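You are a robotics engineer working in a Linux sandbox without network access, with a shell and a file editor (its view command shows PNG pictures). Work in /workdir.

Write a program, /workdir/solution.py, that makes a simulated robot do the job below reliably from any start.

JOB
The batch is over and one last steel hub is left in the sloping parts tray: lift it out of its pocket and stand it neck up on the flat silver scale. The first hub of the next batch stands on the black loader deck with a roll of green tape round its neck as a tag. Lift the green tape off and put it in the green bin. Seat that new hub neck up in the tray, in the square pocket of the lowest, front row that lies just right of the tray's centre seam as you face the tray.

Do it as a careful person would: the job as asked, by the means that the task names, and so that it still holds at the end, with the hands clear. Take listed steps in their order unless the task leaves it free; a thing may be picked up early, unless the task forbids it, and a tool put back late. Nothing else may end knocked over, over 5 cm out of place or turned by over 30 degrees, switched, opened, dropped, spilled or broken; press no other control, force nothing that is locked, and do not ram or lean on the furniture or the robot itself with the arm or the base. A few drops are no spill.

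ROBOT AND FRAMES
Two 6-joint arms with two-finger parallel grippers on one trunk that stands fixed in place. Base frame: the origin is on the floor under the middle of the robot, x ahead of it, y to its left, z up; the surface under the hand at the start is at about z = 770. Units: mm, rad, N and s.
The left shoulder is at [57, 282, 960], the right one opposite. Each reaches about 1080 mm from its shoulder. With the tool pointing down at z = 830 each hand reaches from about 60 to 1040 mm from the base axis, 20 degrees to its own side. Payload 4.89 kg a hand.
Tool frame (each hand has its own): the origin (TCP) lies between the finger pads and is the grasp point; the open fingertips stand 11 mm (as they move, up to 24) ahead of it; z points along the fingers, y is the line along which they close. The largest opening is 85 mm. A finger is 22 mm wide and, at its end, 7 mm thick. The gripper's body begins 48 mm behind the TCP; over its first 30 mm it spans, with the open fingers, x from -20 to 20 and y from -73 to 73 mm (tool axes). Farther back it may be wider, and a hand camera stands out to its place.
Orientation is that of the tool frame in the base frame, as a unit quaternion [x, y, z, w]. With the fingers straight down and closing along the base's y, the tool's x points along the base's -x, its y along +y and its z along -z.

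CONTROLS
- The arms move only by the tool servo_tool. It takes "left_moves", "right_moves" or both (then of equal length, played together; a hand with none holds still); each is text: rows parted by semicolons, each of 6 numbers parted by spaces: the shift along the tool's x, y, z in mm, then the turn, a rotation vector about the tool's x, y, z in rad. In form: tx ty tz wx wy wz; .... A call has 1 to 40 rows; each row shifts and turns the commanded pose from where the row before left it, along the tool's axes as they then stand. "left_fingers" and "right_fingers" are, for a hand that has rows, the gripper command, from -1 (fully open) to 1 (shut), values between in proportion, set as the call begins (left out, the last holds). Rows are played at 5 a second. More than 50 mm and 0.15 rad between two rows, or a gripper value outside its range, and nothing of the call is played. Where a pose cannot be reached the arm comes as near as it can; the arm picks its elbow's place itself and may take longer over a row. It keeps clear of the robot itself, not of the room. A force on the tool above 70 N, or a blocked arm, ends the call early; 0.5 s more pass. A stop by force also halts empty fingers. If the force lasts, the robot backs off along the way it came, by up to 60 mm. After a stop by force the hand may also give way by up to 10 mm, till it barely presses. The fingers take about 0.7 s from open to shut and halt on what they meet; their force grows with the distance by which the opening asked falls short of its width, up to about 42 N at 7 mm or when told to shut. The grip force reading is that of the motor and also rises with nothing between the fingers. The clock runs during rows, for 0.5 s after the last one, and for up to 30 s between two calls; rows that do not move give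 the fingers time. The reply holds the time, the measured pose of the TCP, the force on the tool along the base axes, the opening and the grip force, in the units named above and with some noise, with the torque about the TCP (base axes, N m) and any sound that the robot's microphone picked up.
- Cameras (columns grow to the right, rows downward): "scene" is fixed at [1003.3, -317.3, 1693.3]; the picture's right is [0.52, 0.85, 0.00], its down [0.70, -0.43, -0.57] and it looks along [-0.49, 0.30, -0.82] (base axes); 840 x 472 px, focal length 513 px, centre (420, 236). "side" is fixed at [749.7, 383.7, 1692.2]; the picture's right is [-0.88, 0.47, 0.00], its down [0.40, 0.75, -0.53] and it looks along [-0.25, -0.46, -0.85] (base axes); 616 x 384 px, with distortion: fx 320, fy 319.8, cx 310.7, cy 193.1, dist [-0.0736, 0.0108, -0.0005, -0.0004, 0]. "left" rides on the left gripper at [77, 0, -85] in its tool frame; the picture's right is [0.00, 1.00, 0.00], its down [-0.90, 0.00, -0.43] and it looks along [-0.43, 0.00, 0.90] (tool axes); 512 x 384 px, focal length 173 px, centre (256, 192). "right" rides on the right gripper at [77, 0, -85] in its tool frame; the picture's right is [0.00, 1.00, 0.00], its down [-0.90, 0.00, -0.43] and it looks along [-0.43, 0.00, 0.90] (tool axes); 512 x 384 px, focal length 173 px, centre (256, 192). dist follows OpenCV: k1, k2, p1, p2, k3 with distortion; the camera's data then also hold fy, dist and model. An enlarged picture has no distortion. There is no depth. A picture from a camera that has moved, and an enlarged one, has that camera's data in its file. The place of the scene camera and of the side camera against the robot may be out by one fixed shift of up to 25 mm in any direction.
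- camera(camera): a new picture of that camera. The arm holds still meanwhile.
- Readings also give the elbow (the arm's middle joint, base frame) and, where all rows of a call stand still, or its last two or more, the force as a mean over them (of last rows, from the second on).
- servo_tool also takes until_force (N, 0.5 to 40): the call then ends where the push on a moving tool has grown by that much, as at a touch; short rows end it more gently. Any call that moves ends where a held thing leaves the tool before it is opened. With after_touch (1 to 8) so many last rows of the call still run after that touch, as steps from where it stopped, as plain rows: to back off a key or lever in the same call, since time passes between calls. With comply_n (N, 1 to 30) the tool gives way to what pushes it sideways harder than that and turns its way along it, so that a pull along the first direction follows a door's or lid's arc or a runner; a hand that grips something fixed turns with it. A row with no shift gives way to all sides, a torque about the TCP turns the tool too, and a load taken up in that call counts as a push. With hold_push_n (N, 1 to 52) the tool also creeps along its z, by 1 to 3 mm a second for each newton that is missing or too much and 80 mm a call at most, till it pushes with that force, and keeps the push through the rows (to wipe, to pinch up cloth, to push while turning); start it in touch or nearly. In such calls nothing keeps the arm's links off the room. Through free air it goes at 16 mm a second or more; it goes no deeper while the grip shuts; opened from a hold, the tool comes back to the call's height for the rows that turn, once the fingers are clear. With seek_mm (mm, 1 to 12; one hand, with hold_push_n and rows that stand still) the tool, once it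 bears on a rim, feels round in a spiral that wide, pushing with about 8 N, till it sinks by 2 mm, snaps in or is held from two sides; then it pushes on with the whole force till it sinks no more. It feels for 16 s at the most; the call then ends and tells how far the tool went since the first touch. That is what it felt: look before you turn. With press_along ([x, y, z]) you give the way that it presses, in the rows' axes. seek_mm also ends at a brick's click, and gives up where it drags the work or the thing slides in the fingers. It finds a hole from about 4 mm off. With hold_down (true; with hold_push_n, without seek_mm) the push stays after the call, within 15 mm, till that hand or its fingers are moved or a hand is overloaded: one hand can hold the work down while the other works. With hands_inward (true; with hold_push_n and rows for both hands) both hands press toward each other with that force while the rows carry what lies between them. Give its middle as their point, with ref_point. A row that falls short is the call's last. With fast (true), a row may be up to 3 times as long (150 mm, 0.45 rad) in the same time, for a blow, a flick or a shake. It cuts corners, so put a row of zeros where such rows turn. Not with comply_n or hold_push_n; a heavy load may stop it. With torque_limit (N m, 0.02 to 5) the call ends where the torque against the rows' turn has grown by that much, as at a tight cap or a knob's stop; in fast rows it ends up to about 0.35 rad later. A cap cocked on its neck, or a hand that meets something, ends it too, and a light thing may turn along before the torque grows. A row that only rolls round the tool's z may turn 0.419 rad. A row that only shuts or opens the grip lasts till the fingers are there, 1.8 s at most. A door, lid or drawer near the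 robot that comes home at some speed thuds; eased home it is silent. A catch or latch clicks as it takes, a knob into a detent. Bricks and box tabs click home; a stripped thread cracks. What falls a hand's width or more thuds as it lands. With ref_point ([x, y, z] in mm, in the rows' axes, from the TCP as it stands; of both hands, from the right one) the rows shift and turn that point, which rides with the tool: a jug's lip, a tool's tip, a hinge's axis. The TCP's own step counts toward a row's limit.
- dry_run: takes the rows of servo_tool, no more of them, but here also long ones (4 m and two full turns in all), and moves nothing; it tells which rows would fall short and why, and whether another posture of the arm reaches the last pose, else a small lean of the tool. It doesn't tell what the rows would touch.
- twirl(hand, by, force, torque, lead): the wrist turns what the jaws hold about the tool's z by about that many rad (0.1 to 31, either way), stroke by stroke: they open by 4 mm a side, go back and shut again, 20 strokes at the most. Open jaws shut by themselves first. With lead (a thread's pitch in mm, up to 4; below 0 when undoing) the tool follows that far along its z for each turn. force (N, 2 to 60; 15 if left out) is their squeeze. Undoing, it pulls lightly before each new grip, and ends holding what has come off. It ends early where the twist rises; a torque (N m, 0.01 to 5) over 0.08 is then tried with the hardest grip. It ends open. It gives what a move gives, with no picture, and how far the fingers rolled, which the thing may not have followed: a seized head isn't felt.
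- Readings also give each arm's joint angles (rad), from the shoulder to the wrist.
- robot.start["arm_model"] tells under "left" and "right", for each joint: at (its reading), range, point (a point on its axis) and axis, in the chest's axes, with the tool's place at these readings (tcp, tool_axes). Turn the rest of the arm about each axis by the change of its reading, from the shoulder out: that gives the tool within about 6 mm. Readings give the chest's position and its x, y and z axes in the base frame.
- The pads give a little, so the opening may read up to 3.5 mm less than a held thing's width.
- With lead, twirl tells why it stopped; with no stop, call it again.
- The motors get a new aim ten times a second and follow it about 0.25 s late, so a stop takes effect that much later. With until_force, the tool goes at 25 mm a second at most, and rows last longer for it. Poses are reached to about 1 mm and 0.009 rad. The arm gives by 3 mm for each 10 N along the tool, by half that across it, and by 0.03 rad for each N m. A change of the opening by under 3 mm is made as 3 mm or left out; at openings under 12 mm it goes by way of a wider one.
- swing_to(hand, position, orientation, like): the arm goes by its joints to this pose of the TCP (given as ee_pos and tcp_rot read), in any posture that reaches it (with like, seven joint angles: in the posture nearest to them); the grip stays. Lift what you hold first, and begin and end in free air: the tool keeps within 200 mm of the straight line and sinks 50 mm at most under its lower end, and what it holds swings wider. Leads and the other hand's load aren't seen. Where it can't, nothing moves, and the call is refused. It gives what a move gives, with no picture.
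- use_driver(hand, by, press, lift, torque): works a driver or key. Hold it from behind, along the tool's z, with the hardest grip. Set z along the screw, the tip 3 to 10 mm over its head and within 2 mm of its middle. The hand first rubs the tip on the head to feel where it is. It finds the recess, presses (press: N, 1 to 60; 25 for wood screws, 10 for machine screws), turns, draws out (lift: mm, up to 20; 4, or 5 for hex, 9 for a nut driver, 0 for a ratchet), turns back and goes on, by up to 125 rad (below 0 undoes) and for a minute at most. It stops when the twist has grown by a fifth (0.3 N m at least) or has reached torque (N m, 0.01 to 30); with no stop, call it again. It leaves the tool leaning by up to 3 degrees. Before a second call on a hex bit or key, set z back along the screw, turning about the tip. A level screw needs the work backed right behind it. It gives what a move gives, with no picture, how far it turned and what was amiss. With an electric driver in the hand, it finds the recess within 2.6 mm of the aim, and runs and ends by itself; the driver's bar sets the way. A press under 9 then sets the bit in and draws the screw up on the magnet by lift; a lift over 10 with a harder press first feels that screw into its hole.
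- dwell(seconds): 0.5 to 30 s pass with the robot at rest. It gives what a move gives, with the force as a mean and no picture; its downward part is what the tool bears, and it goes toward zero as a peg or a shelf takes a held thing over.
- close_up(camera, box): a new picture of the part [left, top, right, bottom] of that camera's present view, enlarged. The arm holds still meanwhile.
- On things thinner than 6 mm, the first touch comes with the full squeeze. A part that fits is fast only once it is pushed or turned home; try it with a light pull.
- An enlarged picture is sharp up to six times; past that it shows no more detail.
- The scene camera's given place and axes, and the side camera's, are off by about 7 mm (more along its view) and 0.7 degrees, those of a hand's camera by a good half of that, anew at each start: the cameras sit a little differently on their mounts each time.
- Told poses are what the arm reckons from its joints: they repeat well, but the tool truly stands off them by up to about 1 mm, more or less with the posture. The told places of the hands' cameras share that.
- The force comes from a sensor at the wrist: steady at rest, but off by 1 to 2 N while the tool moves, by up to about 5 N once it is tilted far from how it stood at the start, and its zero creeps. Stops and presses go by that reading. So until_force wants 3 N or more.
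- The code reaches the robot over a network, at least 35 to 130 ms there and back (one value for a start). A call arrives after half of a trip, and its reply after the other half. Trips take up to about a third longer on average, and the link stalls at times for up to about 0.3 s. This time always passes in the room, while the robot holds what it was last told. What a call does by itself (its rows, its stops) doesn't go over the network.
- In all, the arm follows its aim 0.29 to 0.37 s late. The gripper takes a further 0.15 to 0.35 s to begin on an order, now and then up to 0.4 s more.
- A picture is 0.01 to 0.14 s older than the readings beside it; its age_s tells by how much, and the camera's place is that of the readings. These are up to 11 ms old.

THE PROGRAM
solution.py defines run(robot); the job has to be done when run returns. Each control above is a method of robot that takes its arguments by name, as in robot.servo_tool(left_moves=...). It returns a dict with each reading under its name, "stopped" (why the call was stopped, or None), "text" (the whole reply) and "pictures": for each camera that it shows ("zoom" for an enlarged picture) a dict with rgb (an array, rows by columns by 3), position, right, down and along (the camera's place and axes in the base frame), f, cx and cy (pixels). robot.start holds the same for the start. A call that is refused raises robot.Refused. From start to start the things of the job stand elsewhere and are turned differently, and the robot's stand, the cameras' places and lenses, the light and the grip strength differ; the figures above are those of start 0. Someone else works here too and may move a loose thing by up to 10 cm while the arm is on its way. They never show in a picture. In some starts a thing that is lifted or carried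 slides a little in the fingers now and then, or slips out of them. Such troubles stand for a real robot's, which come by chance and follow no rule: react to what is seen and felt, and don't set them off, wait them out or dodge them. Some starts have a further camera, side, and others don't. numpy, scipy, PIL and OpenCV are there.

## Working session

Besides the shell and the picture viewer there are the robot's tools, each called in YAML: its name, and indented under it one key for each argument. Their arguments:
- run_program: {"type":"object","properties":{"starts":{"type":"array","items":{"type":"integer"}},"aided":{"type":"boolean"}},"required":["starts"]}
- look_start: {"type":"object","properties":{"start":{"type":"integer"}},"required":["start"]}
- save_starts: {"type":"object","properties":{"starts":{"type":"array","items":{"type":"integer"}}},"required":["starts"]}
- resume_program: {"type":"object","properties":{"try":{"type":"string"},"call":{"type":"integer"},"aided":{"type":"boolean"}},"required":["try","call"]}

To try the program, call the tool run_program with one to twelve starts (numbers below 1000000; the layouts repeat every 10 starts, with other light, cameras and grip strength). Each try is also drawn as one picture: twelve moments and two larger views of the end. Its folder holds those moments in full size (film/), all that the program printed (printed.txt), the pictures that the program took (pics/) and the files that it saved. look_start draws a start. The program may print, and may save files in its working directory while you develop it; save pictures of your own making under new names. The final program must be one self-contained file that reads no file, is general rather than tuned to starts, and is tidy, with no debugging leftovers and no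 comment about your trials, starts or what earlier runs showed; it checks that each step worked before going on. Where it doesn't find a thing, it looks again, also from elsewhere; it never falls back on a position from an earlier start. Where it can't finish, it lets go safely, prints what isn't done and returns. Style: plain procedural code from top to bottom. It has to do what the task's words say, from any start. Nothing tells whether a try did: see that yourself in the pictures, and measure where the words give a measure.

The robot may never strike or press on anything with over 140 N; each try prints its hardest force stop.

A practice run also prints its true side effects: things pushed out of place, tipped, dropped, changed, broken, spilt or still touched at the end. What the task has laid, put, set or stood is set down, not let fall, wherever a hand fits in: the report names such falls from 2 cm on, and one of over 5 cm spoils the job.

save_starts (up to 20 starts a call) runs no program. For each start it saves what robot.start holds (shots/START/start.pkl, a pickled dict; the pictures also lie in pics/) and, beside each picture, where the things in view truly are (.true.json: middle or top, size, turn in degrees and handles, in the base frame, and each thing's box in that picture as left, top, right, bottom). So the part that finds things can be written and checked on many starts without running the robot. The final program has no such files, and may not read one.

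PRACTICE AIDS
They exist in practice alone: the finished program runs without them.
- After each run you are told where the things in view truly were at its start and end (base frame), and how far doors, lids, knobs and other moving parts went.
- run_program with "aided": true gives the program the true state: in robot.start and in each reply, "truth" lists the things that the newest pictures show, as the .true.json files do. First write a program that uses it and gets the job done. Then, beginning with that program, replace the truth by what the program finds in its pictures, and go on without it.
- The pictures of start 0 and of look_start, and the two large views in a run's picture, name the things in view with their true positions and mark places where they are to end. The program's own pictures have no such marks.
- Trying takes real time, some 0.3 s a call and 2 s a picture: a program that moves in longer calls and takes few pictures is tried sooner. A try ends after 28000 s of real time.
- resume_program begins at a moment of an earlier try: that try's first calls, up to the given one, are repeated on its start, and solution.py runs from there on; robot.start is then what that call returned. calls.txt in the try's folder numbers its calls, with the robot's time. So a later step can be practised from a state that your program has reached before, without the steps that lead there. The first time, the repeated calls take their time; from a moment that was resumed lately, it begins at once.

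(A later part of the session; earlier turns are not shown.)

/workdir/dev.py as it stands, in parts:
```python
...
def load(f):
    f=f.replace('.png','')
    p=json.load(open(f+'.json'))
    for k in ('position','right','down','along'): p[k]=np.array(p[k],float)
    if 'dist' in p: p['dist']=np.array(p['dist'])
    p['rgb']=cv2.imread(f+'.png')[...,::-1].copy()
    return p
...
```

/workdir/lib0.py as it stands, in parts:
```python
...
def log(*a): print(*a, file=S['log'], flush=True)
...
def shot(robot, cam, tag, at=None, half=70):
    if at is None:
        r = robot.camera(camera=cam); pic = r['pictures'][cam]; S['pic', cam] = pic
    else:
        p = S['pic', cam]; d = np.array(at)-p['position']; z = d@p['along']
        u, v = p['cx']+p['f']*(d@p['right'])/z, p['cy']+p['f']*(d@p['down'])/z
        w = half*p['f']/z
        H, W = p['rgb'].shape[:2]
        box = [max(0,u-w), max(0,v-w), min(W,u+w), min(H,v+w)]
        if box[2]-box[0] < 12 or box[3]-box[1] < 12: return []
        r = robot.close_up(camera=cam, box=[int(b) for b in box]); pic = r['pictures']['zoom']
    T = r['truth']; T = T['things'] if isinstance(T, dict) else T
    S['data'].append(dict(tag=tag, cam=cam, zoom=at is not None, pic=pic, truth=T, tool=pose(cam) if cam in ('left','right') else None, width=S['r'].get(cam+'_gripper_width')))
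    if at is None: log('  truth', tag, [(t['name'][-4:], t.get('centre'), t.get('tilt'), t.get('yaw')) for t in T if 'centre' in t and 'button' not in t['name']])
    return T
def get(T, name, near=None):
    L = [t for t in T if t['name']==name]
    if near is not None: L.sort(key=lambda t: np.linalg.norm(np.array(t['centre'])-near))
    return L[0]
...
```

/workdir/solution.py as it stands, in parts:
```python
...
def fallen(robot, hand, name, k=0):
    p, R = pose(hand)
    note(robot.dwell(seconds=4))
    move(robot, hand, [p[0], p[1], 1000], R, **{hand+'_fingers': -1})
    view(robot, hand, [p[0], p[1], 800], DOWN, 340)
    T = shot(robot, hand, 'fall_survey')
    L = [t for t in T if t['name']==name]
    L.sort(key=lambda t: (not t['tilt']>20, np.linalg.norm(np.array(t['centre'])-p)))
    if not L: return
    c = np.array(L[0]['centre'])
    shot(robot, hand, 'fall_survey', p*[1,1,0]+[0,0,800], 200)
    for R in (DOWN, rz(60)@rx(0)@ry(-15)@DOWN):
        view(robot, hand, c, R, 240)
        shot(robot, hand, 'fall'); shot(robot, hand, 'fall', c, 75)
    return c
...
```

View /workdir/v/a.png

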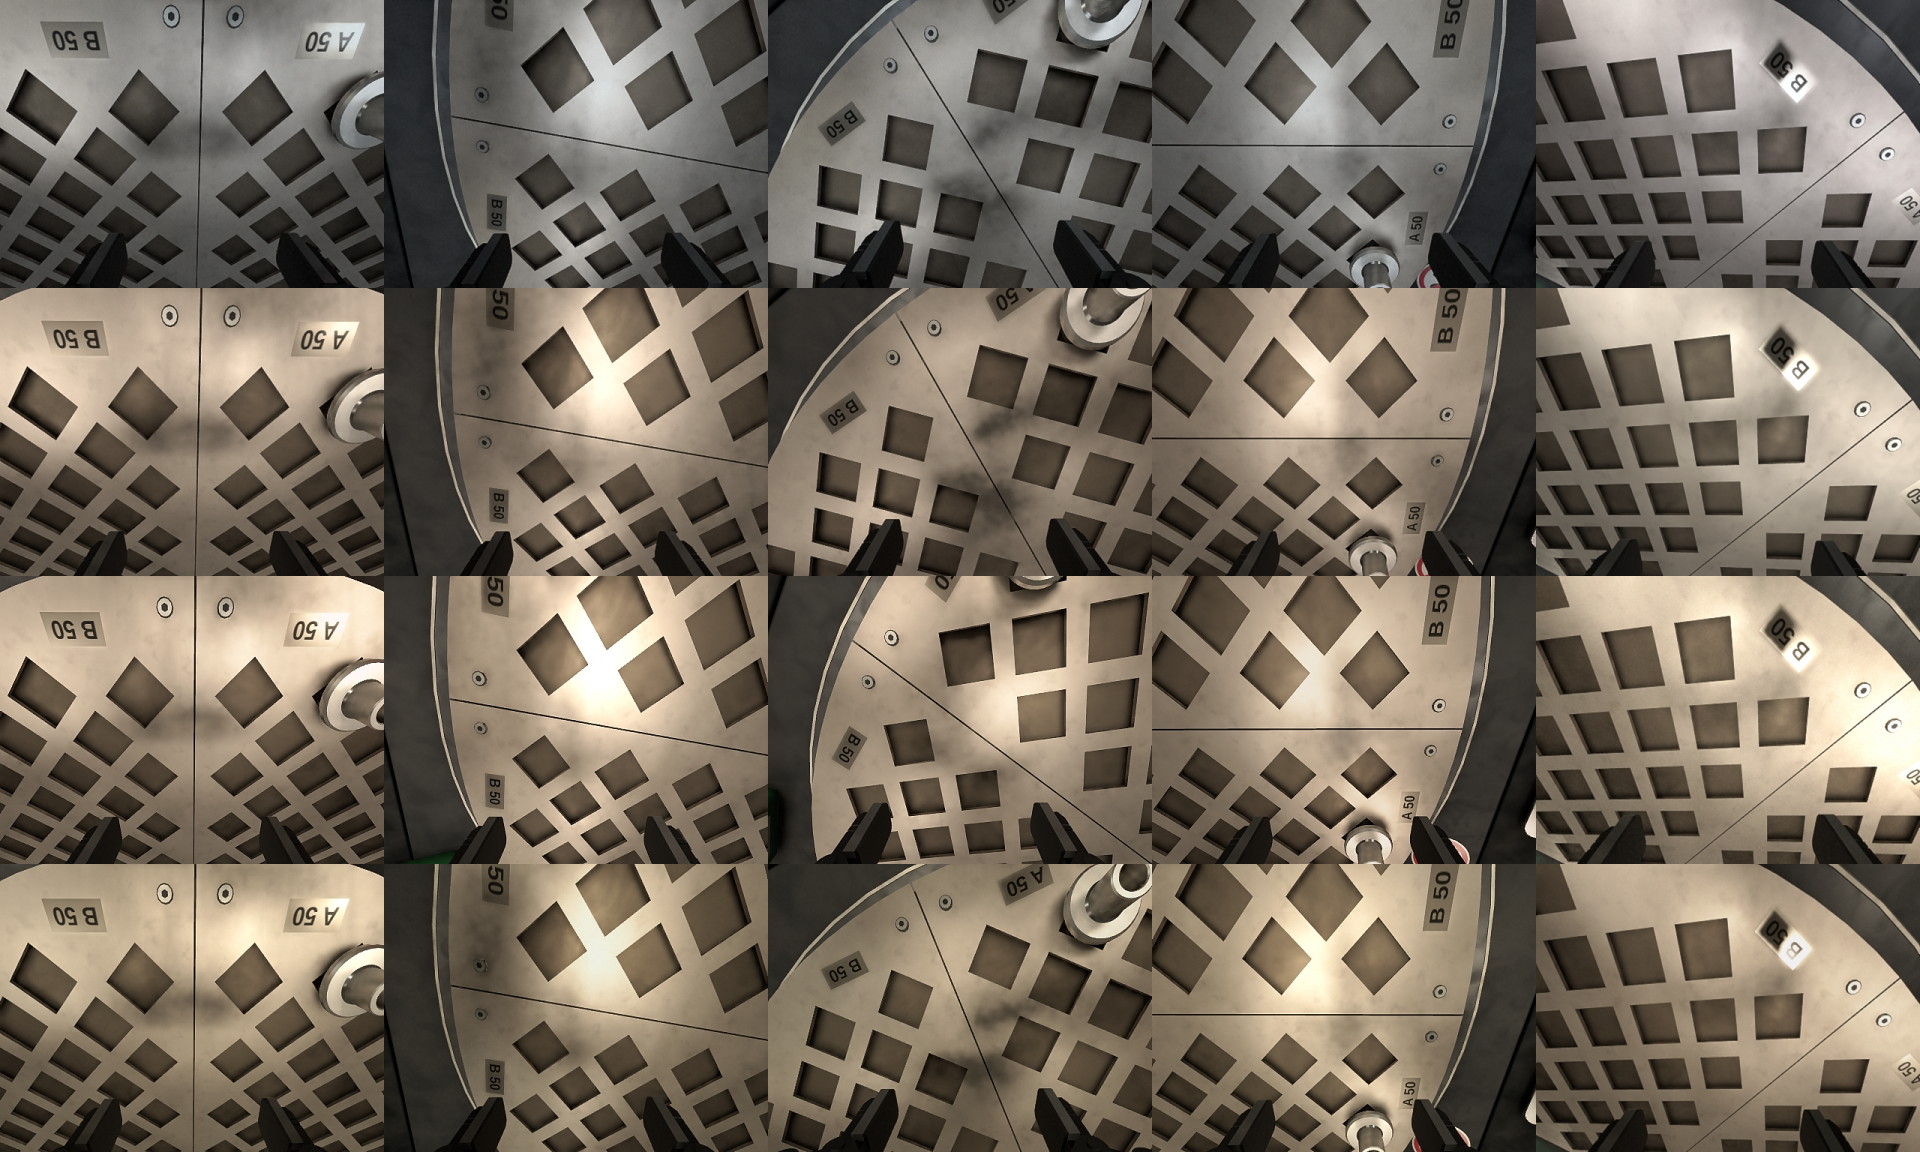

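```bash
cd /workdir; mkdir -p src; cat > src/a_head.py <<'EOF'
"""Hub change: old hub to the scale, tape tag to the bin, new hub into the tray.

Lengths are in mm and places are in the base frame unless a name says otherwise.
"""
import cv2
import numpy as np
from scipy.ndimage import gaussian_filter1d, map_coordinates, maximum_filter
from scipy.optimize import least_squares
from scipy.spatial.transform import Rotation

UP = np.array([0.0, 0.0, 1.0])
DOWN = np.diag([-1.0, 1.0, -1.0])
CAMERA_IN_TOOL = np.array([77.0, 0.0, -85.0])

# The tray: squares set corner down in a lattice, with one column left out for the seam.
POCKET = 50.0
POCKET_DEPTH = 12.0
PITCH = 75.0
STEP = PITCH / np.sqrt(2)
EOF
cat > src/b_geom.py <<'EOF'


# ---------------------------------------------------------------- geometry and pictures

def unit(v):
    v = np.asarray(v, float)
    return v / (np.linalg.norm(v, axis=-1, keepdims=True) + 1e-12)


def turn(axis, degrees):
    return Rotation.from_rotvec(unit(axis) * np.radians(degrees)).as_matrix()


def angle(a, b):
    return float(np.degrees(np.arccos(np.clip(unit(a) @ unit(b), -1, 1))))


def across(axis):
    """Two unit vectors at right angles to the axis and to each other."""
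    first = unit(np.cross(axis, np.eye(3)[np.argmin(np.abs(axis))]))
    return first, np.cross(axis, first)


def as_view(picture, mount=np.zeros(6)):
    """A picture with its camera: place 'at', axes 'R' (columns) and pixel-centre optics."""
    rgb, f = np.ascontiguousarray(picture["rgb"]), float(picture["f"])
    centre = np.array([picture["cx"], picture["cy"]]) - 0.5
    if picture.get("dist") is not None:
        new = np.array([[f, 0, centre[0]], [0, f, centre[1]], [0, 0, 1]])
        old = new.copy()
        old[1, 1] = picture.get("fy", f)
        rgb = cv2.undistort(rgb, old, np.array(picture["dist"], float), None, new)
    axes = Rotation.from_matrix(np.stack([picture[k] for k in ("right", "down", "along")], 1))
    view = {"rgb": rgb, "f": f, "centre": centre, "hidden": np.zeros(rgb.shape[:2], bool),
            "at": np.array(picture["position"], float), "R": axes.as_matrix(),
            "grey": cv2.GaussianBlur(rgb.astype(np.float32).mean(2), (0, 0), 0.8)}
    return remount(view, mount)


def remount(view, mount):
    """The view with its camera shifted and turned, in its own axes, by a mounting error."""
    return dict(view, at=view["at"] + view["R"] @ mount[:3],
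                R=view["R"] @ Rotation.from_rotvec(mount[3:]).as_matrix())


def project(view, points):
    local = (np.asarray(points, float) - view["at"]) @ view["R"]
    return view["centre"] + view["f"] * local[..., :2] / np.maximum(local[..., 2:], 1.0)


def rays(view, pixels):
    flat = (np.asarray(pixels, float) - view["centre"]) / view["f"]
    return np.concatenate([flat, np.ones_like(flat[..., :1])], -1) @ view["R"].T


def on_plane(view, pixels, point, normal):
    ray = rays(view, pixels)
    return view["at"] + ray * (((point - view["at"]) @ normal) / (ray @ normal))[..., None]


def sample(image, pixels):
    return map_coordinates(image, [pixels[..., 1], pixels[..., 0]], order=1, mode="nearest")


def in_sight(view, pixels):
    """Which pixels lie inside the picture and are not behind the hand."""
    height, width = view["hidden"].shape
    col, row = np.rint(pixels[..., 0]).astype(int), np.rint(pixels[..., 1]).astype(int)
    inside = (col >= 2) & (col < width - 2) & (row >= 2) & (row < height - 2)
    return inside & ~view["hidden"][row.clip(0, height - 1), col.clip(0, width - 1)]


def hide(view, points):
    """Mark the outline round these points as showing nothing of use."""
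    mask = view["hidden"].astype(np.uint8)
    hull = cv2.convexHull(project(view, points).clip(-9000, 9000).astype(np.int32))
    view["hidden"] = cv2.fillConvexPoly(mask, hull, 1) > 0


def hide_hand(view, place, axes, opening):
    half = opening / 2
    tip = finger_reach(opening) + 1.5
    boxes = [((-24, 24), (-75, 75), (-80, -46))]
    for side in (-1, 1):
        boxes.append(((-12.5, 12.5), (side * (half - 1), side * (half + 9)), (-30, tip)))
        boxes.append(((-21, 21), (side * (half - 2), side * (half + 30)), (-50, tip - 40)))
    for xs, ys, zs in boxes:
        hide(view, place + np.array([[x, y, z] for x in xs for y in ys for z in zs]) @ axes.T)


def finger_reach(opening):
    """How far the fingertips stand ahead of the TCP."""
    return float(np.interp(opening, [0, 32, 62, 85], [24, 23, 18.5, 11]))


def edge_search(view, points, tangents, reach):
    """Brightness slopes across the pictures of model edges, within reach (mm) to each side.

    Returns the edges' pixels, their normals, the offsets searched (pixels) and the slopes,
    as relative change of brightness per pixel.
    """
    pixels = project(view, points)
    along = unit(project(view, points + tangents * 0.5) - pixels)
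    normals = np.stack([-along[:, 1], along[:, 0]], 1)
    scale = view["f"] / np.median((points - view["at"]) @ view["R"][:, 2])
    span = max(reach * scale, 2.0)
    offsets = np.arange(-np.ceil(span * 2), np.ceil(span * 2) + 1) / 2
    line = pixels[:, None] + offsets[None, :, None] * normals[:, None]
    shade = sum(sample(view["grey"], line + k * along[:, None]) for k in (-1.5, 0, 1.5)) / 3
    slopes = 2 * gaussian_filter1d(np.log(shade + 25), 1.0, axis=1, order=1, mode="nearest")
    return pixels, normals, offsets, slopes


def best_peak(offsets, strength):
    """Offset and height of the highest peak in each row, between the samples."""
    rows = np.arange(len(strength))
    peak = np.zeros_like(strength, bool)
    peak[:, 1:-1] = (strength[:, 1:-1] >= strength[:, :-2]) & (strength[:, 1:-1] > strength[:, 2:])
    k = np.argmax(np.where(peak, strength, -1), 1).clip(1, len(offsets) - 2)
    before, top, after = strength[rows, k - 1], strength[rows, k], strength[rows, k + 1]
    shift = (0.5 * (before - after) / np.minimum(before - 2 * top + after, -1e-9)).clip(-1, 1)
    return offsets[k] + shift * (offsets[1] - offsets[0]), np.where(peak[rows, k], top, 0)
EOF
cat > src/c_tray.py <<'EOF'


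# ---------------------------------------------------------------- the tray

def dark_quads(view):
    """Four-cornered patches that are darker than their surroundings."""
    groups = []
    for level in np.geomspace(25, 235, 26):
        dark = (view["grey"] < level).astype(np.uint8)
        for outline in cv2.findContours(dark, cv2.RETR_LIST, cv2.CHAIN_APPROX_NONE)[0]:
            area = -cv2.contourArea(outline, True)
            if not 70 < area < 20000:
                continue
            hull = cv2.convexHull(outline)
            quad = cv2.approxPolyDP(hull, 0.05 * cv2.arcLength(hull, True), True)
            if len(quad) != 4 or not 0.88 < cv2.contourArea(quad) / area < 1.12:
                continue
            quad = quad[:, 0].astype(float)
            if not in_sight(view, quad).all():
                continue
            for group in groups:
                if np.linalg.norm(group[-1].mean(0) - quad.mean(0)) < 0.3 * np.sqrt(area):
                    group.append(quad)
                    break
            else:
                groups.append([quad])
    return np.array([group[len(group) * 2 // 3] for group in groups]).reshape(-1, 4, 2)


def grow_lattice(quads, seed):
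    """Lattice cells and middles of the quads that continue the seed quad's pattern."""
    square = np.array([[-1, -1], [1, -1], [1, 1], [-1, 1]]) * POCKET / 2
    warp = cv2.getPerspectiveTransform(np.float32(quads[seed]), np.float32(square))
    cells, middles, fits = None, None, None
    for rings in (1, 1, 2, 3, 5, 8):
        flat = cv2.perspectiveTransform(quads.reshape(1, -1, 2), warp).reshape(-1, 4, 2)
        cells = np.rint(flat.mean(1) / PITCH)
        corners = flat - flat.mean(1, keepdims=True)
        fits = ((np.abs(flat.mean(1) - cells * PITCH).max(1) < 15)
                & (np.abs(np.abs(corners) - POCKET / 2).max((1, 2)) < 10)
                & (np.abs(cells).max(1) <= rings))
        if fits.sum() < 2:
            return np.zeros((0, 2)), np.zeros((0, 2))
        model = cells[fits, None] * PITCH + np.sign(corners[fits]) * POCKET / 2
        warp = cv2.findHomography(quads[fits].reshape(-1, 2), model.reshape(-1, 2))[0]
        if warp is None:
            return np.zeros((0, 2)), np.zeros((0, 2))
        middles = cv2.perspectiveTransform(flat[fits].mean(1)[None], np.linalg.inv(warp))[0]
    return cells[fits] * PITCH, quads[fits].mean(1)


def tray_point(tray, column, row, height=0.0):
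    """Columns count from the seam to the left as one faces the tray, rows from the front."""
    local = np.stack(np.broadcast_arrays(row * STEP, column * STEP, height), -1)
    return tray["at"] + local @ tray["R"].T


def find_tray(view):
    """The tray's frame from one picture, or None.

    The origin lies on the plate where the seam crosses the front row; x runs up the slope,
    y to the left and z out of the plate.
    """
    quads = dark_quads(view)
    seeds = sorted(range(len(quads)), key=lambda k: -cv2.contourArea(np.float32(quads[k])))
    grown = [grow_lattice(quads, seed) for seed in seeds[:25]]
    model, pixels = max(grown, key=lambda pair: len(pair[0]), default=([], []))
    if len(model) < 10:
        return None
    model = np.c_[model, np.zeros(len(model))]
    optics = np.array([[view["f"], 0, view["centre"][0]], [0, view["f"], view["centre"][1]],
                       [0, 0, 1]])
    _, spin, shift = cv2.solvePnP(model, pixels, optics, None, flags=cv2.SOLVEPNP_IPPE)
    spin, shift = cv2.solvePnPRefineLM(model, pixels, optics, None, spin, shift)
    axes = view["R"] @ cv2.Rodrigues(spin)[0]
    middles = view["at"] + view["R"] @ shift[:, 0] + model @ axes.T
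    normal = axes[:, 2] * np.sign(axes[2, 2])
    if not 5 < angle(normal, UP) < 30:
        return None
    uphill = max((unit(a * axes[:, 0] + b * axes[:, 1]) for a in (-1, 1) for b in (-1, 1)),
                 key=lambda d: d[2])
    tray = {"at": middles[0], "R": np.stack([uphill, np.cross(normal, uphill), normal], 1)}
    rows, columns = np.rint((middles - middles[0]) @ tray["R"] / STEP).T[:2]
    free = [c for c in np.arange(columns.min() + 1, columns.max()) if c not in columns]
    seams = [(seam_strength(view, tray, c, rows.min()), c) for c in free]
    if not seams or max(seams)[0] < 0.02:
        return None
    seam = max(seams)[1]
    front = rows.min() - (rows.min() + seam + 1) % 2
    tray["at"] = tray_point(tray, seam, front)
    tray["seen"] = set(zip((columns - seam).astype(int).tolist(), (rows - front).astype(int).tolist()))
    return tray if front_is_clear(view, tray) else None


def seam_strength(view, tray, column, row):
    """How much darker than the plate a thin line up this column is."""
    rows, columns = np.meshgrid(row + np.linspace(-0.5, 4, 40), column + np.arange(-10, 10.1, 0.5) / STEP,
                                indexing="ij")
    pixels = project(view, tray_point(tray, columns, rows))
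    shade = np.log(sample(view["grey"], pixels) + 25)[in_sight(view, pixels).all(1)]
    if len(shade) < 10:
        return 0.0
    dip = (shade[:, :-16] + shade[:, 16:]) / 2 - shade[:, 8:-8]
    return float(np.median(dip, 0).max())


def front_is_clear(view, tray):
    """True if plain plate, and then the dark deck, lie in front of the row taken as the first."""
    pixels = project(view, tray_point(tray, np.array([[-0.3], [0.3]]), np.array([0.0, -0.6, -2.3, -2.6])))
    shade = sample(view["grey"], pixels)
    return bool(in_sight(view, pixels).all() and shade[:, 2:].mean() < 0.7 * shade[:, :2].mean())


def pocket_edges(tray):
    """Points on the pockets' rims in the tray's frame, with tangents that keep the hole to the left."""
    corners = np.array([[1, 0, 0], [0, 1, 0], [-1, 0, 0], [0, -1, 0], [1, 0, 0]]) * POCKET / np.sqrt(2)
    sides = np.diff(corners, axis=0)
    rim = (corners[:4, None] + np.array([0.25, 0.5, 0.75])[:, None] * sides[:, None]).reshape(-1, 3)
    middles = np.array([[row, column, 0] for column, row in tray["seen"]
                        if abs(column) <= 5 and row <= 4]) * STEP
    return ((middles[:, None] + rim).reshape(-1, 3),
            np.tile(np.repeat(unit(sides), 3, 0), (len(middles), 1)))


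def calibrate(tray, views):
    """Fit the tray's frame and each hand camera's mounting error to the pockets' rims.

    Returns the tray, the mounting errors by hand and the median misfit in mm.
    """
    points, tangents = pocket_edges(tray)
    hands = sorted({view["hand"] for view in views})

    def unpack(x):
        mounts = {hand: x[6 * k + 6:6 * k + 12] for k, hand in enumerate(hands)}
        return dict(tray, at=tray["at"] + x[:3],
                    R=tray["R"] @ Rotation.from_rotvec(x[3:6]).as_matrix()), mounts

    def misfit(x, found):
        frame, mounts = unpack(x)
        parts = []
        for view, (keep, marks, normals, size) in zip(views, found):
            pixels = project(remount(view, mounts[view["hand"]]), frame["at"] + points[keep] @ frame["R"].T)
            parts.append(((pixels - marks) * normals).sum(1) * size)
        return np.concatenate(parts + [x[6:] / np.tile([8, 8, 8, 0.015, 0.015, 0.015], len(hands))])

    x = np.zeros(6 + 6 * len(hands))
    for reach in (14, 6, 2.5, 1.5):
        frame, mounts = unpack(x)
        world, found = frame["at"] + points @ frame["R"].T, []
        for view in views:
            view = remount(view, mounts[view["hand"]])
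            pixels, normals, offsets, slopes = edge_search(view, world, tangents @ frame["R"].T, reach)
            offset, height = best_peak(offsets, slopes)
            marks = pixels + offset[:, None] * normals
            keep = in_sight(view, pixels) & in_sight(view, marks) & (height > 0.025)
            size = (world[keep] - view["at"]) @ view["R"][:, 2] / view["f"]
            found.append((keep, marks[keep], normals[keep], size))
        x = least_squares(misfit, x, args=(found,), loss="soft_l1", f_scale=reach / 6,
                          x_scale=np.tile([1, 1, 1, 0.004, 0.004, 0.004], 1 + len(hands))).x
    return (*unpack(x), float(np.median(np.abs(misfit(x, found)))))
EOF
cat > build.sh <<'EOF'
cat src/[a-z]_*.py > ${1:-vis.py}
EOF
sh build.sh; cat > t_tray.py <<'EOF'
import pickle,time,numpy as np,cv2
import vis
from vis import *
np.set_printoptions(precision=2,suppress=True,linewidth=200)
def mk(d,mount=np.zeros(6)):
    v=as_view(d['pic'],mount); v['hand']=d['cam']
    if d['tool'] is not None: hide_hand(v,d['tool'][0],d['tool'][1],d['width'])
    return v
if __name__=='__main__':
  for s in range(13,23):
    D=pickle.load(open(f'runs/005_start{s}/data.pkl','rb'))
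    pk=np.array([t for d in D for t in d['truth'] if 'pocket' in t['name']][0]['top'])
    trays=[]
    for d in D[:3]:
        t0=time.time(); t=find_tray(mk(d))
        print(s,d['cam'],None if t is None else (tray_point(t,-1,0,-12)-pk,t['R'][:,2],len(t['seen'])),round(time.time()-t0,2))
        if t: trays.append(t)
    t0=time.time()
    t,m,e=calibrate(trays[0],[mk(d) for d in D if d['tag']=='cal' and d['zoom']])
    print('   CAL',tray_point(t,-1,0,-12)-pk,t['R'][:,2]*100,t['R'][:,0]*100,{k:v*[1,1,1,57,57,57] for k,v in m.items()},round(e,3),round(time.time()-t0,2))
EOF
python3 t_tray.py
```

```text
13 right None 0.03
13 left None 0.02
13 scene (array([ 32.43,  65.48, -44.07]), array([-0.26, -0.01,  0.97]), 48) 0.24
   CAL [ 39.43  73.54 -55.77] [-23.42  -1.42  97.21] [97.22 -0.05 23.43] {'left': array([ 2.25,  5.8 ,  5.56,  1.83, -0.28, -0.66]), 'right': array([ 12.31, -18.69,  18.78,  -2.17,  -0.21,   1.87])} 0.677 0.18
14 right None 0.03
14 left None 0.02
14 scene (array([-18.18, -24.  , -25.93]), array([-0.27,  0.  ,  0.96]), 25) 0.13
   CAL [-30.09 -29.54 -14.84] [-29.31   0.25  95.61] [95.56  3.19 29.29] {'left': array([  8.83, -10.55,  -1.98,  -1.23,  -1.67,  -0.66]), 'right': array([  2.84, -29.33, -15.11,  -3.29,   0.02,  -2.56])} 0.647 0.16
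15 right None 0.02
15 left None 0.03
15 scene (array([ -9.4 , -17.76, -31.04]), array([-0.25,  0.  ,  0.97]), 33) 0.14
   CAL [  1.49 -12.42 -38.66] [-27.68 -10.3   95.54] [96.02  0.8  27.91] {'left': array([-16.62,  14.99,  25.96,   4.69,   3.33,   0.76]), 'right': array([ -8.06, -37.51,  18.21,  -5.57,   1.94,   1.72])} 0.77 0.15
16 right None 0.03
16 left None 0.02
16 scene (array([  0.61,   2.61, -30.5 ]), array([-0.25, -0.03,  0.97]), 20) 0.11
   CAL [-0.19  0.88  0.21] [-18.09  -6.28  98.15] [98.27  2.84 18.29] {'left': array([ 11.68, -12.95,  -0.06,  -2.39,  -1.83,  -4.11]), 'right': array([-20.26,  13.79,   4.54,   1.92,   3.19,   0.9 ])} 0.773 0.17
17 right None 0.03
17 left None 0.03
17 scene (array([-16.6 , -21.1 , -27.95]), array([-0.25, -0.01,  0.97]), 17) 0.12
   CAL [-28.62 -23.06  -6.12] [-23.33  -1.6   97.23] [97.24 -0.29 23.33] {'left': array([ 0.83, -4.18, -5.72, -0.45,  0.2 ,  0.16]), 'right': array([ -1.57,  -3.77, -10.72,  -0.06,   0.26,   0.4 ])} 0.392 0.16
18 right None 0.03
18 left None 0.03
18 scene (array([ 19.87,  -9.62, -36.17]), array([-0.26,  0.01,  0.97]), 39) 0.17
   CAL [-2.38  0.9  -1.74] [-23.2   -3.84  97.2 ] [97.27 -0.96 23.18] {'left': array([-4.31,  5.78, -6.39,  0.92, -0.05,  0.14]), 'right': array([-35.45,   3.31, -32.57,  -0.6 ,   5.89,   3.31])} 0.825 0.18
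19 right None 0.03
19 left None 0.03
19 scene (array([-16.54,  -2.34, -34.44]), array([-0.26, -0.  ,  0.97]), 26) 0.14
   CAL [-10.63  15.76 -49.03] [-18.61   0.87  98.25] [ 95.7  -22.49  18.33] {'left': array([ 9.02, -1.21, 27.13, -0.22, -4.6 , 10.09]), 'right': array([-12.34,  -1.09,   6.82,   2.37,  -0.75,  14.15])} 0.606 0.16
20 right None 0.02
20 left None 0.03
20 scene (array([  2.58, -18.36, -20.56]), array([-0.26, -0.  ,  0.97]), 25) 0.16
   CAL [-2.18 -2.73  2.41] [-25.25  -0.07  96.76] [96.76  0.51 25.25] {'left': array([-3.95,  4.  , -5.79,  0.21,  0.02,  0.  ]), 'right': array([-2.46, 17.01, -4.45, -1.62,  0.61, -0.  ])} 0.586 0.16
21 right None 0.02
21 left None 0.02
21 scene (array([ 12.18,  13.55, -26.25]), array([-0.26, -0.01,  0.97]), 25) 0.12
   CAL [ 24.75  13.53 -64.55] [-16.35  -1.82  98.64] [98.6  -3.64 16.27] {'left': array([-4.16, -8.09, 72.64,  2.51, -1.06,  0.61])} 0.477 0.12
22 right None 0.03
22 left None 0.02
22 scene (array([ 11.18,   0.75, -20.32]), array([-0.26,  0.01,  0.97]), 30) 0.14
   CAL [-4.25  2.85  3.79] [-22.53  -2.12  97.4 ] [97.42 -1.5  22.51] {'left': array([ 2.39,  3.59, -0.02,  0.07, -0.33,  0.59]), 'right': array([  6.96,   4.45, -10.01,   0.93,  -0.89,   0.82])} 0.812 0.18
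```

```bash
cd /workdir; cat > t_rect.py <<'EOF'
from t_tray import *
N=np.array([-np.sin(np.radians(15)),0,np.cos(np.radians(15))]); U=np.array([N[2],0,-N[0]])
out=[]
for s,k in ((19,'fall_survey'),(13,'survey')):
    D=pickle.load(open(f'runs/005_start{s}/data.pkl','rb'))
    pk=np.array([t for d in D for t in d['truth'] if 'pocket' in t['name']][0]['top'])
    d=[d for d in D if d['tag']==k][-1 if k=='survey' else 0]
    v=mk(d)
    a,b=np.meshgrid(np.arange(450,-150,-1.0),np.arange(550,-450,-1.0),indexing='ij')
    P=pk+12*N+a[...,None]*U+b[...,None]*[0,1,0]
    px=project(v,P).astype(np.float32)
    im=cv2.remap(v['rgb'],px[...,0],px[...,1],cv2.INTER_LINEAR)
    cv2.drawMarker(im,(550,450),(255,0,0))
    out.append(im)
cv2.imwrite('v/a.png',np.vstack(out)[...,::-1])
for s in (14,15,20):
    D=pickle.load(open(f'runs/005_start{s}/data.pkl','rb'))
    pk=np.array([t for d in D for t in d['truth'] if 'pocket' in t['name']][0]['top'])
    for d in [d for d in D if d['tag']=='cal' and d['zoom']][:1]:
        v=mk(d); q=dark_quads(v)
        W=on_plane(v,q,pk+12*N,N)-pk-12*N
        c=W.mean(1); o=np.lexsort((c[:,1],np.round(c@U/25)))
        print(s,[ (round(c[i]@U,1),round(c[i,1],1)) for i in o].__repr__().replace('np.float64',''), np.linalg.norm(W-np.roll(W,1,1),axis=2).mean())
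EOF
python3 t_rect.py
```

```text
14 [((-52.1), (-45.2)), ((-50.5), (-33.4)), ((-49.3), (178.1)), ((5.3), (-98.7)), ((7.8), (6.4)), ((4.9), (115.1)), ((21.6), (230.0)), ((55.7), (-47.9)), ((55.2), (166.2)), ((106.3), (-98.6)), ((106.1), (2.7)), ((105.9), (115.9)), ((105.4), (216.4)), ((157.7), (-149.8)), ((155.6), (266.7)), ((207.9), (-200.4)), ((207.8), (2.9)), ((207.1), (115.9)), ((205.6), (317.3))] 42.12855242001354
15 [((-53.2), (-56.1)), ((-51.5), (-42.9)), ((5.4), (-5.0)), ((3.8), (103.8)), ((16.6), (212.2)), ((53.7), (-57.7)), ((53.3), (153.4)), ((65.4), (165.8)), ((103.4), (-108.0)), ((103.5), (-8.3)), ((103.1), (103.7)), ((103.1), (202.7)), ((153.6), (-158.2)), ((153.0), (-57.4)), ((151.9), (251.4)), ((204.0), (-208.8)), ((202.9), (-8.1)), ((202.2), (103.1)), ((201.1), (177.1)), ((200.6), (300.2))] 47.13318292758633
20 [((-58.4), (-49.6)), ((-0.4), (-102.2)), ((0.9), (5.4)), ((-1.6), (116.8)), ((51.5), (-50.0)), ((49.9), (169.5)), ((103.8), (-102.4)), ((103.2), (1.8)), ((102.5), (117.8)), ((101.3), (221.4)), ((155.9), (-153.6)), ((157.7), (-46.6)), ((152.8), (273.5)), ((210.6), (-208.4)), ((207.4), (2.1)), ((205.7), (118.2))] 48.41810370026526
```

View /workdir/v/a.png

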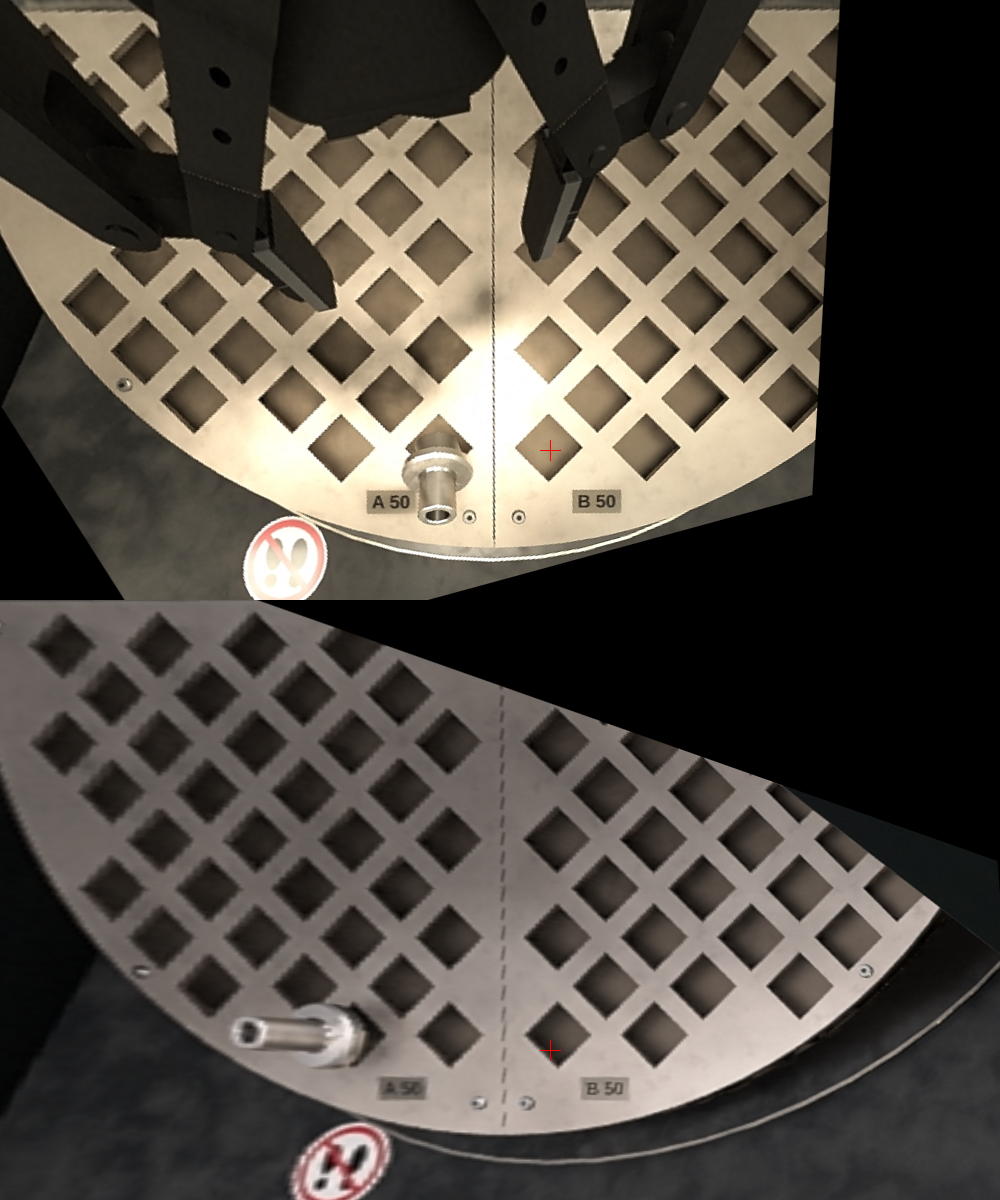

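```bash
cd /workdir; python3 - <<'EOF'
import re
h=open('src/a_head.py').read()
h=h[:h.index('# The tray')]+'''# The tray: two mirrored plates, each with a lattice of square pockets set corner down.
POCKET = 50.0
POCKET_DEPTH = 12.0
PITCH = 70.0
STEP = PITCH / np.sqrt(2)
SEAM_MARGIN = 7.0
'''
open('src/a_head.py','w').write(h)
s=open('src/c_tray.py').read()
a=s.index('def grow_lattice'); b=s.index('def pocket_edges')
s=s[:a]+'''def grow_lattice(quads, seed):
    """Lattice cells and picture middles of the quads that continue the seed quad's pattern."""
    square = np.array([[-1, -1], [1, -1], [1, 1], [-1, 1]]) * POCKET / 2
    warp = cv2.getPerspectiveTransform(np.float32(quads[seed]), np.float32(square))
    for rings in (1, 1, 2, 3, 5, 8):
        flat = cv2.perspectiveTransform(quads.reshape(1, -1, 2), warp).reshape(-1, 4, 2)
        cells = np.rint(flat.mean(1) / PITCH)
        corners = flat - flat.mean(1, keepdims=True)
        fits = ((np.abs(flat.mean(1) - cells * PITCH).max(1) < 17)
                & (np.abs(np.abs(corners) - POCKET / 2).max((1, 2)) < 10)
                & (np.abs(cells).max(1) <= rings))
        model = cells[fits, None] * PITCH + np.sign(corners[fits]) * POCKET / 2
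        warp = None if fits.sum() < 2 else cv2.findHomography(quads[fits].reshape(-1, 2),
                                                              model.reshape(-1, 2))[0]
        if warp is None:
            return [], []
    return cells[fits], quads[fits].mean(1)


def pocket_local(column, row):
    """Columns count from the seam to the left as one faces the tray, rows from the front."""
    column, row = np.broadcast_arrays(column, row)
    return np.stack([row * STEP, column * STEP + np.sign(column) * SEAM_MARGIN, 0.0 * row], -1)


def from_tray(tray, local):
    return tray["at"] + np.asarray(local) @ tray["R"].T


def pocket_floor(tray, column, row):
    return from_tray(tray, pocket_local(column, row) - POCKET_DEPTH * UP)


def plane_pose(view, model, pixels):
    """Frame in which the flat model's points show at these pixels, and the misfit in mm."""
    flat = (pixels - view["centre"]) / view["f"]
    _, spin, shift = cv2.solvePnP(model, flat, np.eye(3), None, flags=cv2.SOLVEPNP_IPPE)
    spin, shift = cv2.solvePnPRefineLM(model, flat, np.eye(3), None, spin, shift)
    frame = {"at": view["at"] + view["R"] @ shift[:, 0], "R": view["R"] @ cv2.Rodrigues(spin)[0]}
    misses = on_plane(view, pixels, frame["at"], frame["R"][:, 2]) - from_tray(frame, model)
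    return frame, float(np.linalg.norm(misses, axis=1).mean())


def find_tray(view):
    """The tray's frame from one picture, or None.

    The origin lies on the plate where the seam crosses the front row; x runs up the slope,
    y to the left and z out of the plate.
    """
    quads = dark_quads(view)
    seeds = sorted(range(len(quads)), key=lambda k: -cv2.contourArea(np.float32(quads[k])))
    grown = [grow_lattice(quads, seed) for seed in seeds[:30]]
    cells, pixels = max(grown, key=lambda pair: len(pair[0]), default=([], []))
    if len(cells) < 10:
        return None
    axes = plane_pose(view, np.c_[cells * PITCH, np.zeros(len(cells))], pixels)[0]["R"]
    uphill = max(([a, b] for a in (-1, 1) for b in (-1, 1)), key=lambda d: axes[2, :2] @ d)
    rows = (cells @ uphill).astype(int)
    columns = (cells @ [-uphill[1], uphill[0]] * np.sign(axes[2, 2])).astype(int)
    for seam in set(range(columns.min(), columns.max())) - set(columns):
        front = rows.min() - (rows.min() + seam + 1) % 2
        tray, misfit = plane_pose(view, pocket_local(columns - seam, rows - front), pixels)
        if misfit < 3 and 5 < angle(tray["R"][:, 2], UP) < 30 and seam_shows(view, tray):
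            return tray
    return None


def seam_shows(view, tray):
    """True if a thin dark line runs up the middle, and the plate ends just before the front row."""
    def shade(xs, ys):
        x, y = np.meshgrid(xs, ys, indexing="ij")
        pixels = project(view, from_tray(tray, np.stack([x, y, 0 * x], -1)))
        return np.log(sample(view["grey"], pixels) + 25)[in_sight(view, pixels).all(1)]

    strip = shade(np.linspace(-60, 200, 40), np.arange(-12, 12.1, 1.0))
    plate, deck = shade([-75, -60, -45], [-12, 12]), shade([-135, -150, -165], [-12, 12])
    if len(strip) < 10 or len(plate) < 2 or len(deck) < 2:
        return False
    dip = np.mean((strip[:, :-14] + strip[:, 14:]) / 2 - strip[:, 7:-7], 0)
    return bool(dip.max() > 0.025 and np.median(deck) < np.median(plate) - 0.25)


def pockets():
    """Column and row of the pockets in the tray's front part."""
    return [(c, r) for r in range(5) for c in range(-5, 6)
            if c and (c + r) % 2 and abs(c) <= r + 3]


'''+s[b:]
s=s.replace("def pocket_edges(tray):","def pocket_edges():").replace("pocket_edges(tray)","pocket_edges()")
s=s.replace('''    middles = np.array([[row, column, 0] for column, row in tray["seen"]
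                        if abs(column) <= 5 and row <= 4]) * STEP
''','''    middles = pocket_local(*np.transpose(pockets()))
''')
open('src/c_tray.py','w').write(s)
t=open('t_tray.py').read().replace("tray_point(t,-1,0,-12)","pocket_floor(t,-1,0)").replace(",len(t['seen'])","")
open('t_tray.py','w').write(t)
EOF
sh build.sh; python3 t_tray.py
```

```text
13 right None 0.03
13 left None 0.02
13 scene (array([18.54,  4.02, -4.39]), array([-0.26,  0.01,  0.96])) 0.2
   CAL [ 0.58 -0.15  0.95] [-26.09   0.01  96.54] [96.54 -0.62 26.09] {'left': array([-5.34,  4.15,  3.7 ,  0.6 , -0.01,  0.47]), 'right': array([-1.87,  1.59,  1.02,  0.25,  0.29,  0.24])} 0.502 0.15
14 right None 0.03
14 left None 0.02
14 scene (array([-2.6 , -5.15,  8.67]), array([-0.26, -0.  ,  0.97])) 0.13
   CAL [ 0.89 -1.37  2.69] [-26.46   0.24  96.44] [96.44 -0.17 26.46] {'left': array([-3.99, -2.49, -2.  ,  0.04, -0.01,  0.16]), 'right': array([ 2.11, -0.3 ,  8.13,  0.44, -0.36, -0.39])} 0.495 0.13
15 right None 0.02
15 left None 0.02
15 scene (array([-2.02, -7.28, 15.3 ]), array([-0.26,  0.01,  0.97])) 0.12
   CAL [ 0.49 -1.06  1.48] [-26.28   0.06  96.49] [96.48  0.34 26.28] {'left': array([ 5.34, -2.21, -3.78, -0.09,  0.51, -0.08]), 'right': array([ 0.96, -1.04, -2.42,  0.24,  0.14,  0.28])} 0.454 0.13
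16 right None 0.02
16 left None 0.02
16 scene (array([12.58,  8.31, 12.05]), array([-0.26, -0.01,  0.97])) 0.09
   CAL [ 0.75 -0.87  1.06] [-26.21   0.03  96.5 ] [96.5  -0.03 26.21] {'left': array([ 0.88,  0.18,  0.43,  0.17, -0.32,  0.26]), 'right': array([ -6.81, -40.96, -19.47,  -2.16,   0.  ,   0.19])} 0.502 0.16
17 right None 0.02
17 left None 0.02
17 scene (array([ -2.59, -12.05,  12.97]), array([-0.24,  0.01,  0.97])) 0.1
   CAL [1.43 0.88 1.31] [-26.29  -0.13  96.48] [96.48 -0.12 26.29] {'left': array([ 1.5 , -2.6 , -5.41, -0.09,  0.09,  0.18]), 'right': array([ 1.08,  4.8 ,  9.72,  0.14, -0.07,  0.35])} 0.457 0.13
18 right None 0.03
18 left None 0.02
18 scene (array([15.32, 15.06,  7.59]), array([-0.27, -0.01,  0.96])) 0.14
   CAL [ 32.62  18.45 -37.03] [-27.54   3.73  96.06] [91.36 32.1  24.95] {'left': array([  4.3 , -36.17,  39.31,  -1.17,   6.11, -18.09]), 'right': array([-31.81, -21.85,  45.81,  -1.85,   8.46, -16.95])} 0.607 0.2
19 right None 0.03
19 left None 0.02
19 scene (array([-4.09, 19.  ,  6.68]), array([-0.25, -0.01,  0.97])) 0.12
   CAL [-0.14  0.54  2.63] [-26.19   0.05  96.51] [96.51 -0.32 26.19] {'left': array([ 1.51,  1.57, -8.19,  0.18, -0.1 ,  0.32]), 'right': array([-17.99,   0.8 ,   0.8 ,   0.11,  -0.98,   0.13])} 0.435 0.17
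20 right None 0.02
20 left None 0.02
20 scene (array([16.33,  5.6 , 16.3 ]), array([-0.25, -0.01,  0.97])) 0.14
   CAL [ 0.62 -0.81  2.49] [-25.96   0.22  96.57] [96.57  0.06 25.96] {'left': array([-3.1 ,  0.9 ,  6.92,  0.36, -0.18,  0.24]), 'right': array([ -1.68, -61.04,  -4.02,  -7.83,   0.03,  -3.51])} 0.619 0.18
21 right None 0.02
21 left None 0.02
21 scene (array([23.79, 27.  , 19.37]), array([-0.26, -0.01,  0.97])) 0.1
   CAL [33.7  31.34  9.07] [-27.51  -2.3   96.11] [95.94  5.84 27.6 ] {'left': array([ 0.97,  4.25, -0.61,  0.84,  1.24, -3.  ])} 0.77 0.09
22 right None 0.02
22 left None 0.02
22 scene (array([12.99, 25.73, 23.22]), array([-0.25,  0.  ,  0.97])) 0.13
   CAL [28.64 31.82 15.45] [-28.55   1.85  95.82] [95.65  6.81 28.36] {'left': array([ 9.79,  0.94,  1.58, -0.33, -0.23, -4.67]), 'right': array([ 0.99, -5.  , -7.48, -2.61,  1.02, -3.77])} 0.624 0.14
```

```bash
cd /workdir; cat > t1.py <<'EOF'
from t_tray import *
D=pickle.load(open(f'runs/005_start15/data.pkl','rb'))
ims=[]
for d in [D[1],[d for d in D if d['tag']=='cal'][0],[d for d in D if d['tag']=='cal'][1],[d for d in D if d['tag']=='over_pocket'][0],[d for d in D if d['tag']=='held' and d['zoom']][-1],[d for d in D if d['tag']=='over_bin'][0]]:
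    v=mk(d); im=v['rgb'].copy()
    cv2.drawContours(im,cv2.findContours(v['hidden'].astype(np.uint8),0,1)[0],-1,(255,0,0),1)
    for q in dark_quads(v): cv2.polylines(im,[q.astype(np.int32)],True,(0,255,0))
    ims.append(im)
cv2.imwrite('v/a.png',np.vstack([np.hstack(ims[:3]),np.hstack(ims[3:])])[...,::-1])
EOF
python3 t1.py
```

```text
(no output)
```

View /workdir/v/a.png

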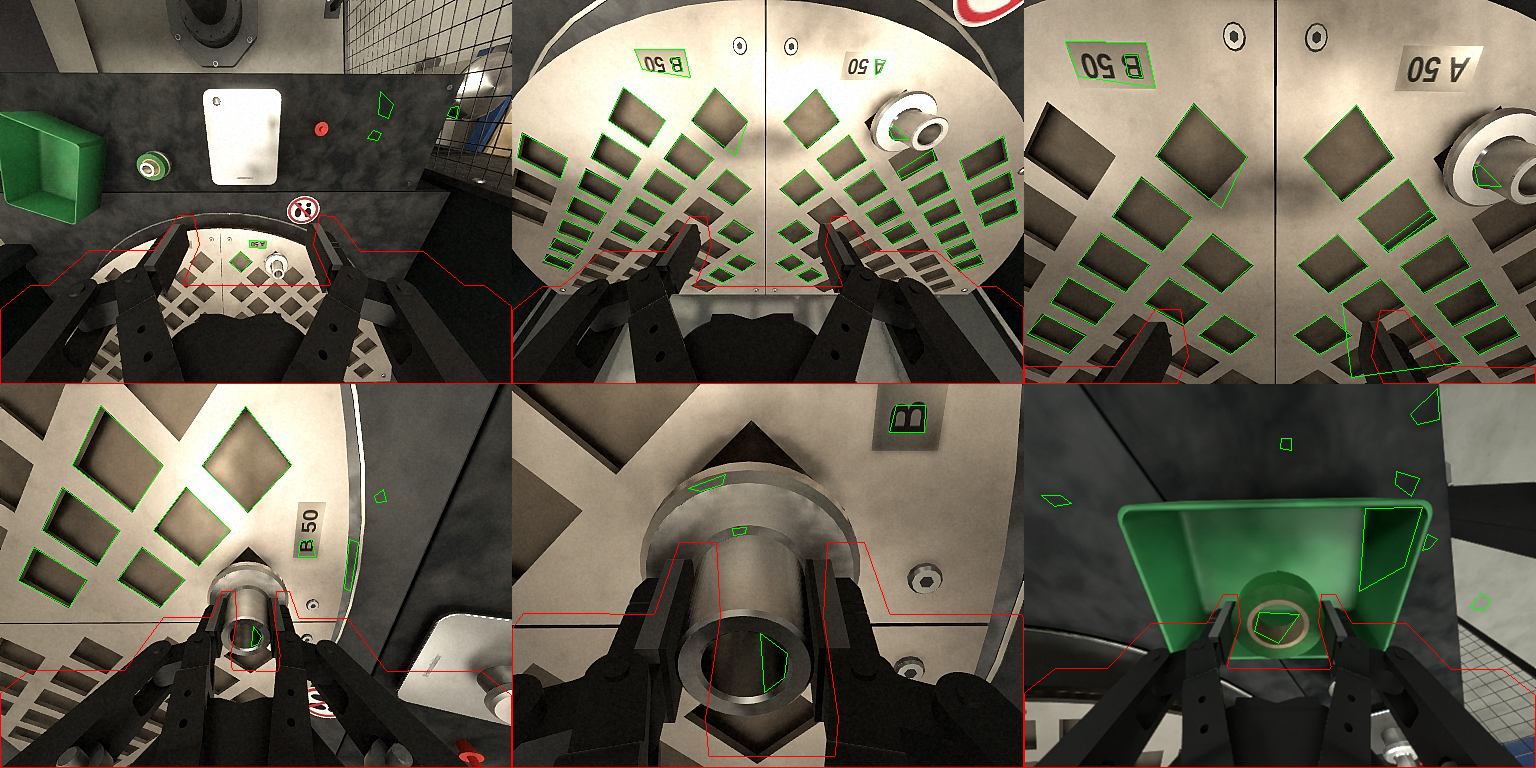

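```bash
cd /workdir; cat > t_dims.py <<'EOF'
from t_tray import *
from scipy.optimize import minimize
data=[]
for s in range(13,23):
    D=pickle.load(open(f'runs/005_start{s}/data.pkl','rb'))
    pk=np.array([t for d in D for t in d['truth'] if 'pocket' in t['name']][0]['top'])
    cal=[d for d in D if d['tag']=='cal']
    tr=[find_tray(mk(d)) for d in cal]
    print(s,[None if t is None else np.round(pocket_floor(t,-1,0)-pk).astype(int).tolist() for t in tr])
    data.append((pk,tr[0],[mk(d) for d in cal if d['zoom']]))
def ev(pitch,margin,pocket,verbose=False):
    vis.PITCH=pitch; vis.STEP=pitch/2**.5; vis.SEAM_MARGIN=margin; vis.POCKET=pocket
    E=[];O=[]
    for pk,t,V in data:
        t,m,e=calibrate(t,V); E.append(e); O.append(pocket_floor(t,-1,0)-pk)
        if verbose: print(O[-1],t['R'][:,2]*100,t['R'][:,0]*100,{k:v*[1,1,1,57,57,57] for k,v in m.items()},round(e,3))
    return np.median(E),np.median(O,0)
for p in (69.5,70,70.5,71):
  for m in (5,6,7,8):
    print(p,m,[ (round(ev(p,m,k)[0],3)) for k in (49,50)])
EOF
python3 t_dims.py
```

```text
13 [None, None, [4, 5, 5], None, [0, 6, 4], None, [-4, -5, 2], None, [-2, -1, 1], None]
14 [None, None, [5, -3, 3], None, [5, 1, 2], None, [-2, 0, 1], None, [-5, -3, 11], None]
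15 [None, None, [-6, -4, -2], None, [-2, -9, -1], None, [8, 1, 2], None, [3, -1, 2], None]
16 [None, None, [1, 0, 3], None, [1, -1, 1], None, [1, -2, 2], None, [-7, -4, 1], None]
17 [None, None, [1, -3, -2], [0, -2, -1], [3, -3, -2], [3, -3, -3], [5, 4, -1], None, [-8, -6, 5], None]
18 [None, None, [5, 4, 1], None, [3, 5, 1], [4, 5, -2], [-4, -1, 0], None, [-7, 2, 5], None]
19 [None, None, [1, -1, -5], None, None, None, [4, 2, -3], None, [2, -2, 2], None]
20 [None, None, [2, 4, 9], None, None, None, [-5, -5, 9], None, [0, -3, 5], None]
21 [None, None, [-1, 1, 0], None, None, None, [2, -2, 4], None]
22 [None, None, [-3, 5, 6], None, None, None, [1, -5, 8], None, [2, -3, 4], None]Traceback (most recent call last):
  File "/workdir/t_dims.py", line 20, in <module>
    print(p,m,[ (round(ev(p,m,k)[0],3)) for k in (49,50)])
                       ~~^^^^^^^
  File "/workdir/t_dims.py", line 15, in ev
    t,m,e=calibrate(t,V); E.append(e); O.append(pocket_floor(t,-1,0)-pk)
          ~~~~~~~~~^^^^^
  File "/workdir/vis.py", line 293, in calibrate
    frame, mounts = unpack(x)
                    ~~~~~~^^^
  File "/workdir/vis.py", line 280, in unpack
    return dict(tray, at=tray["at"] + x[:3],
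                         ~~~~^^^^^^
TypeError: 'NoneType' object is not subscriptable
```

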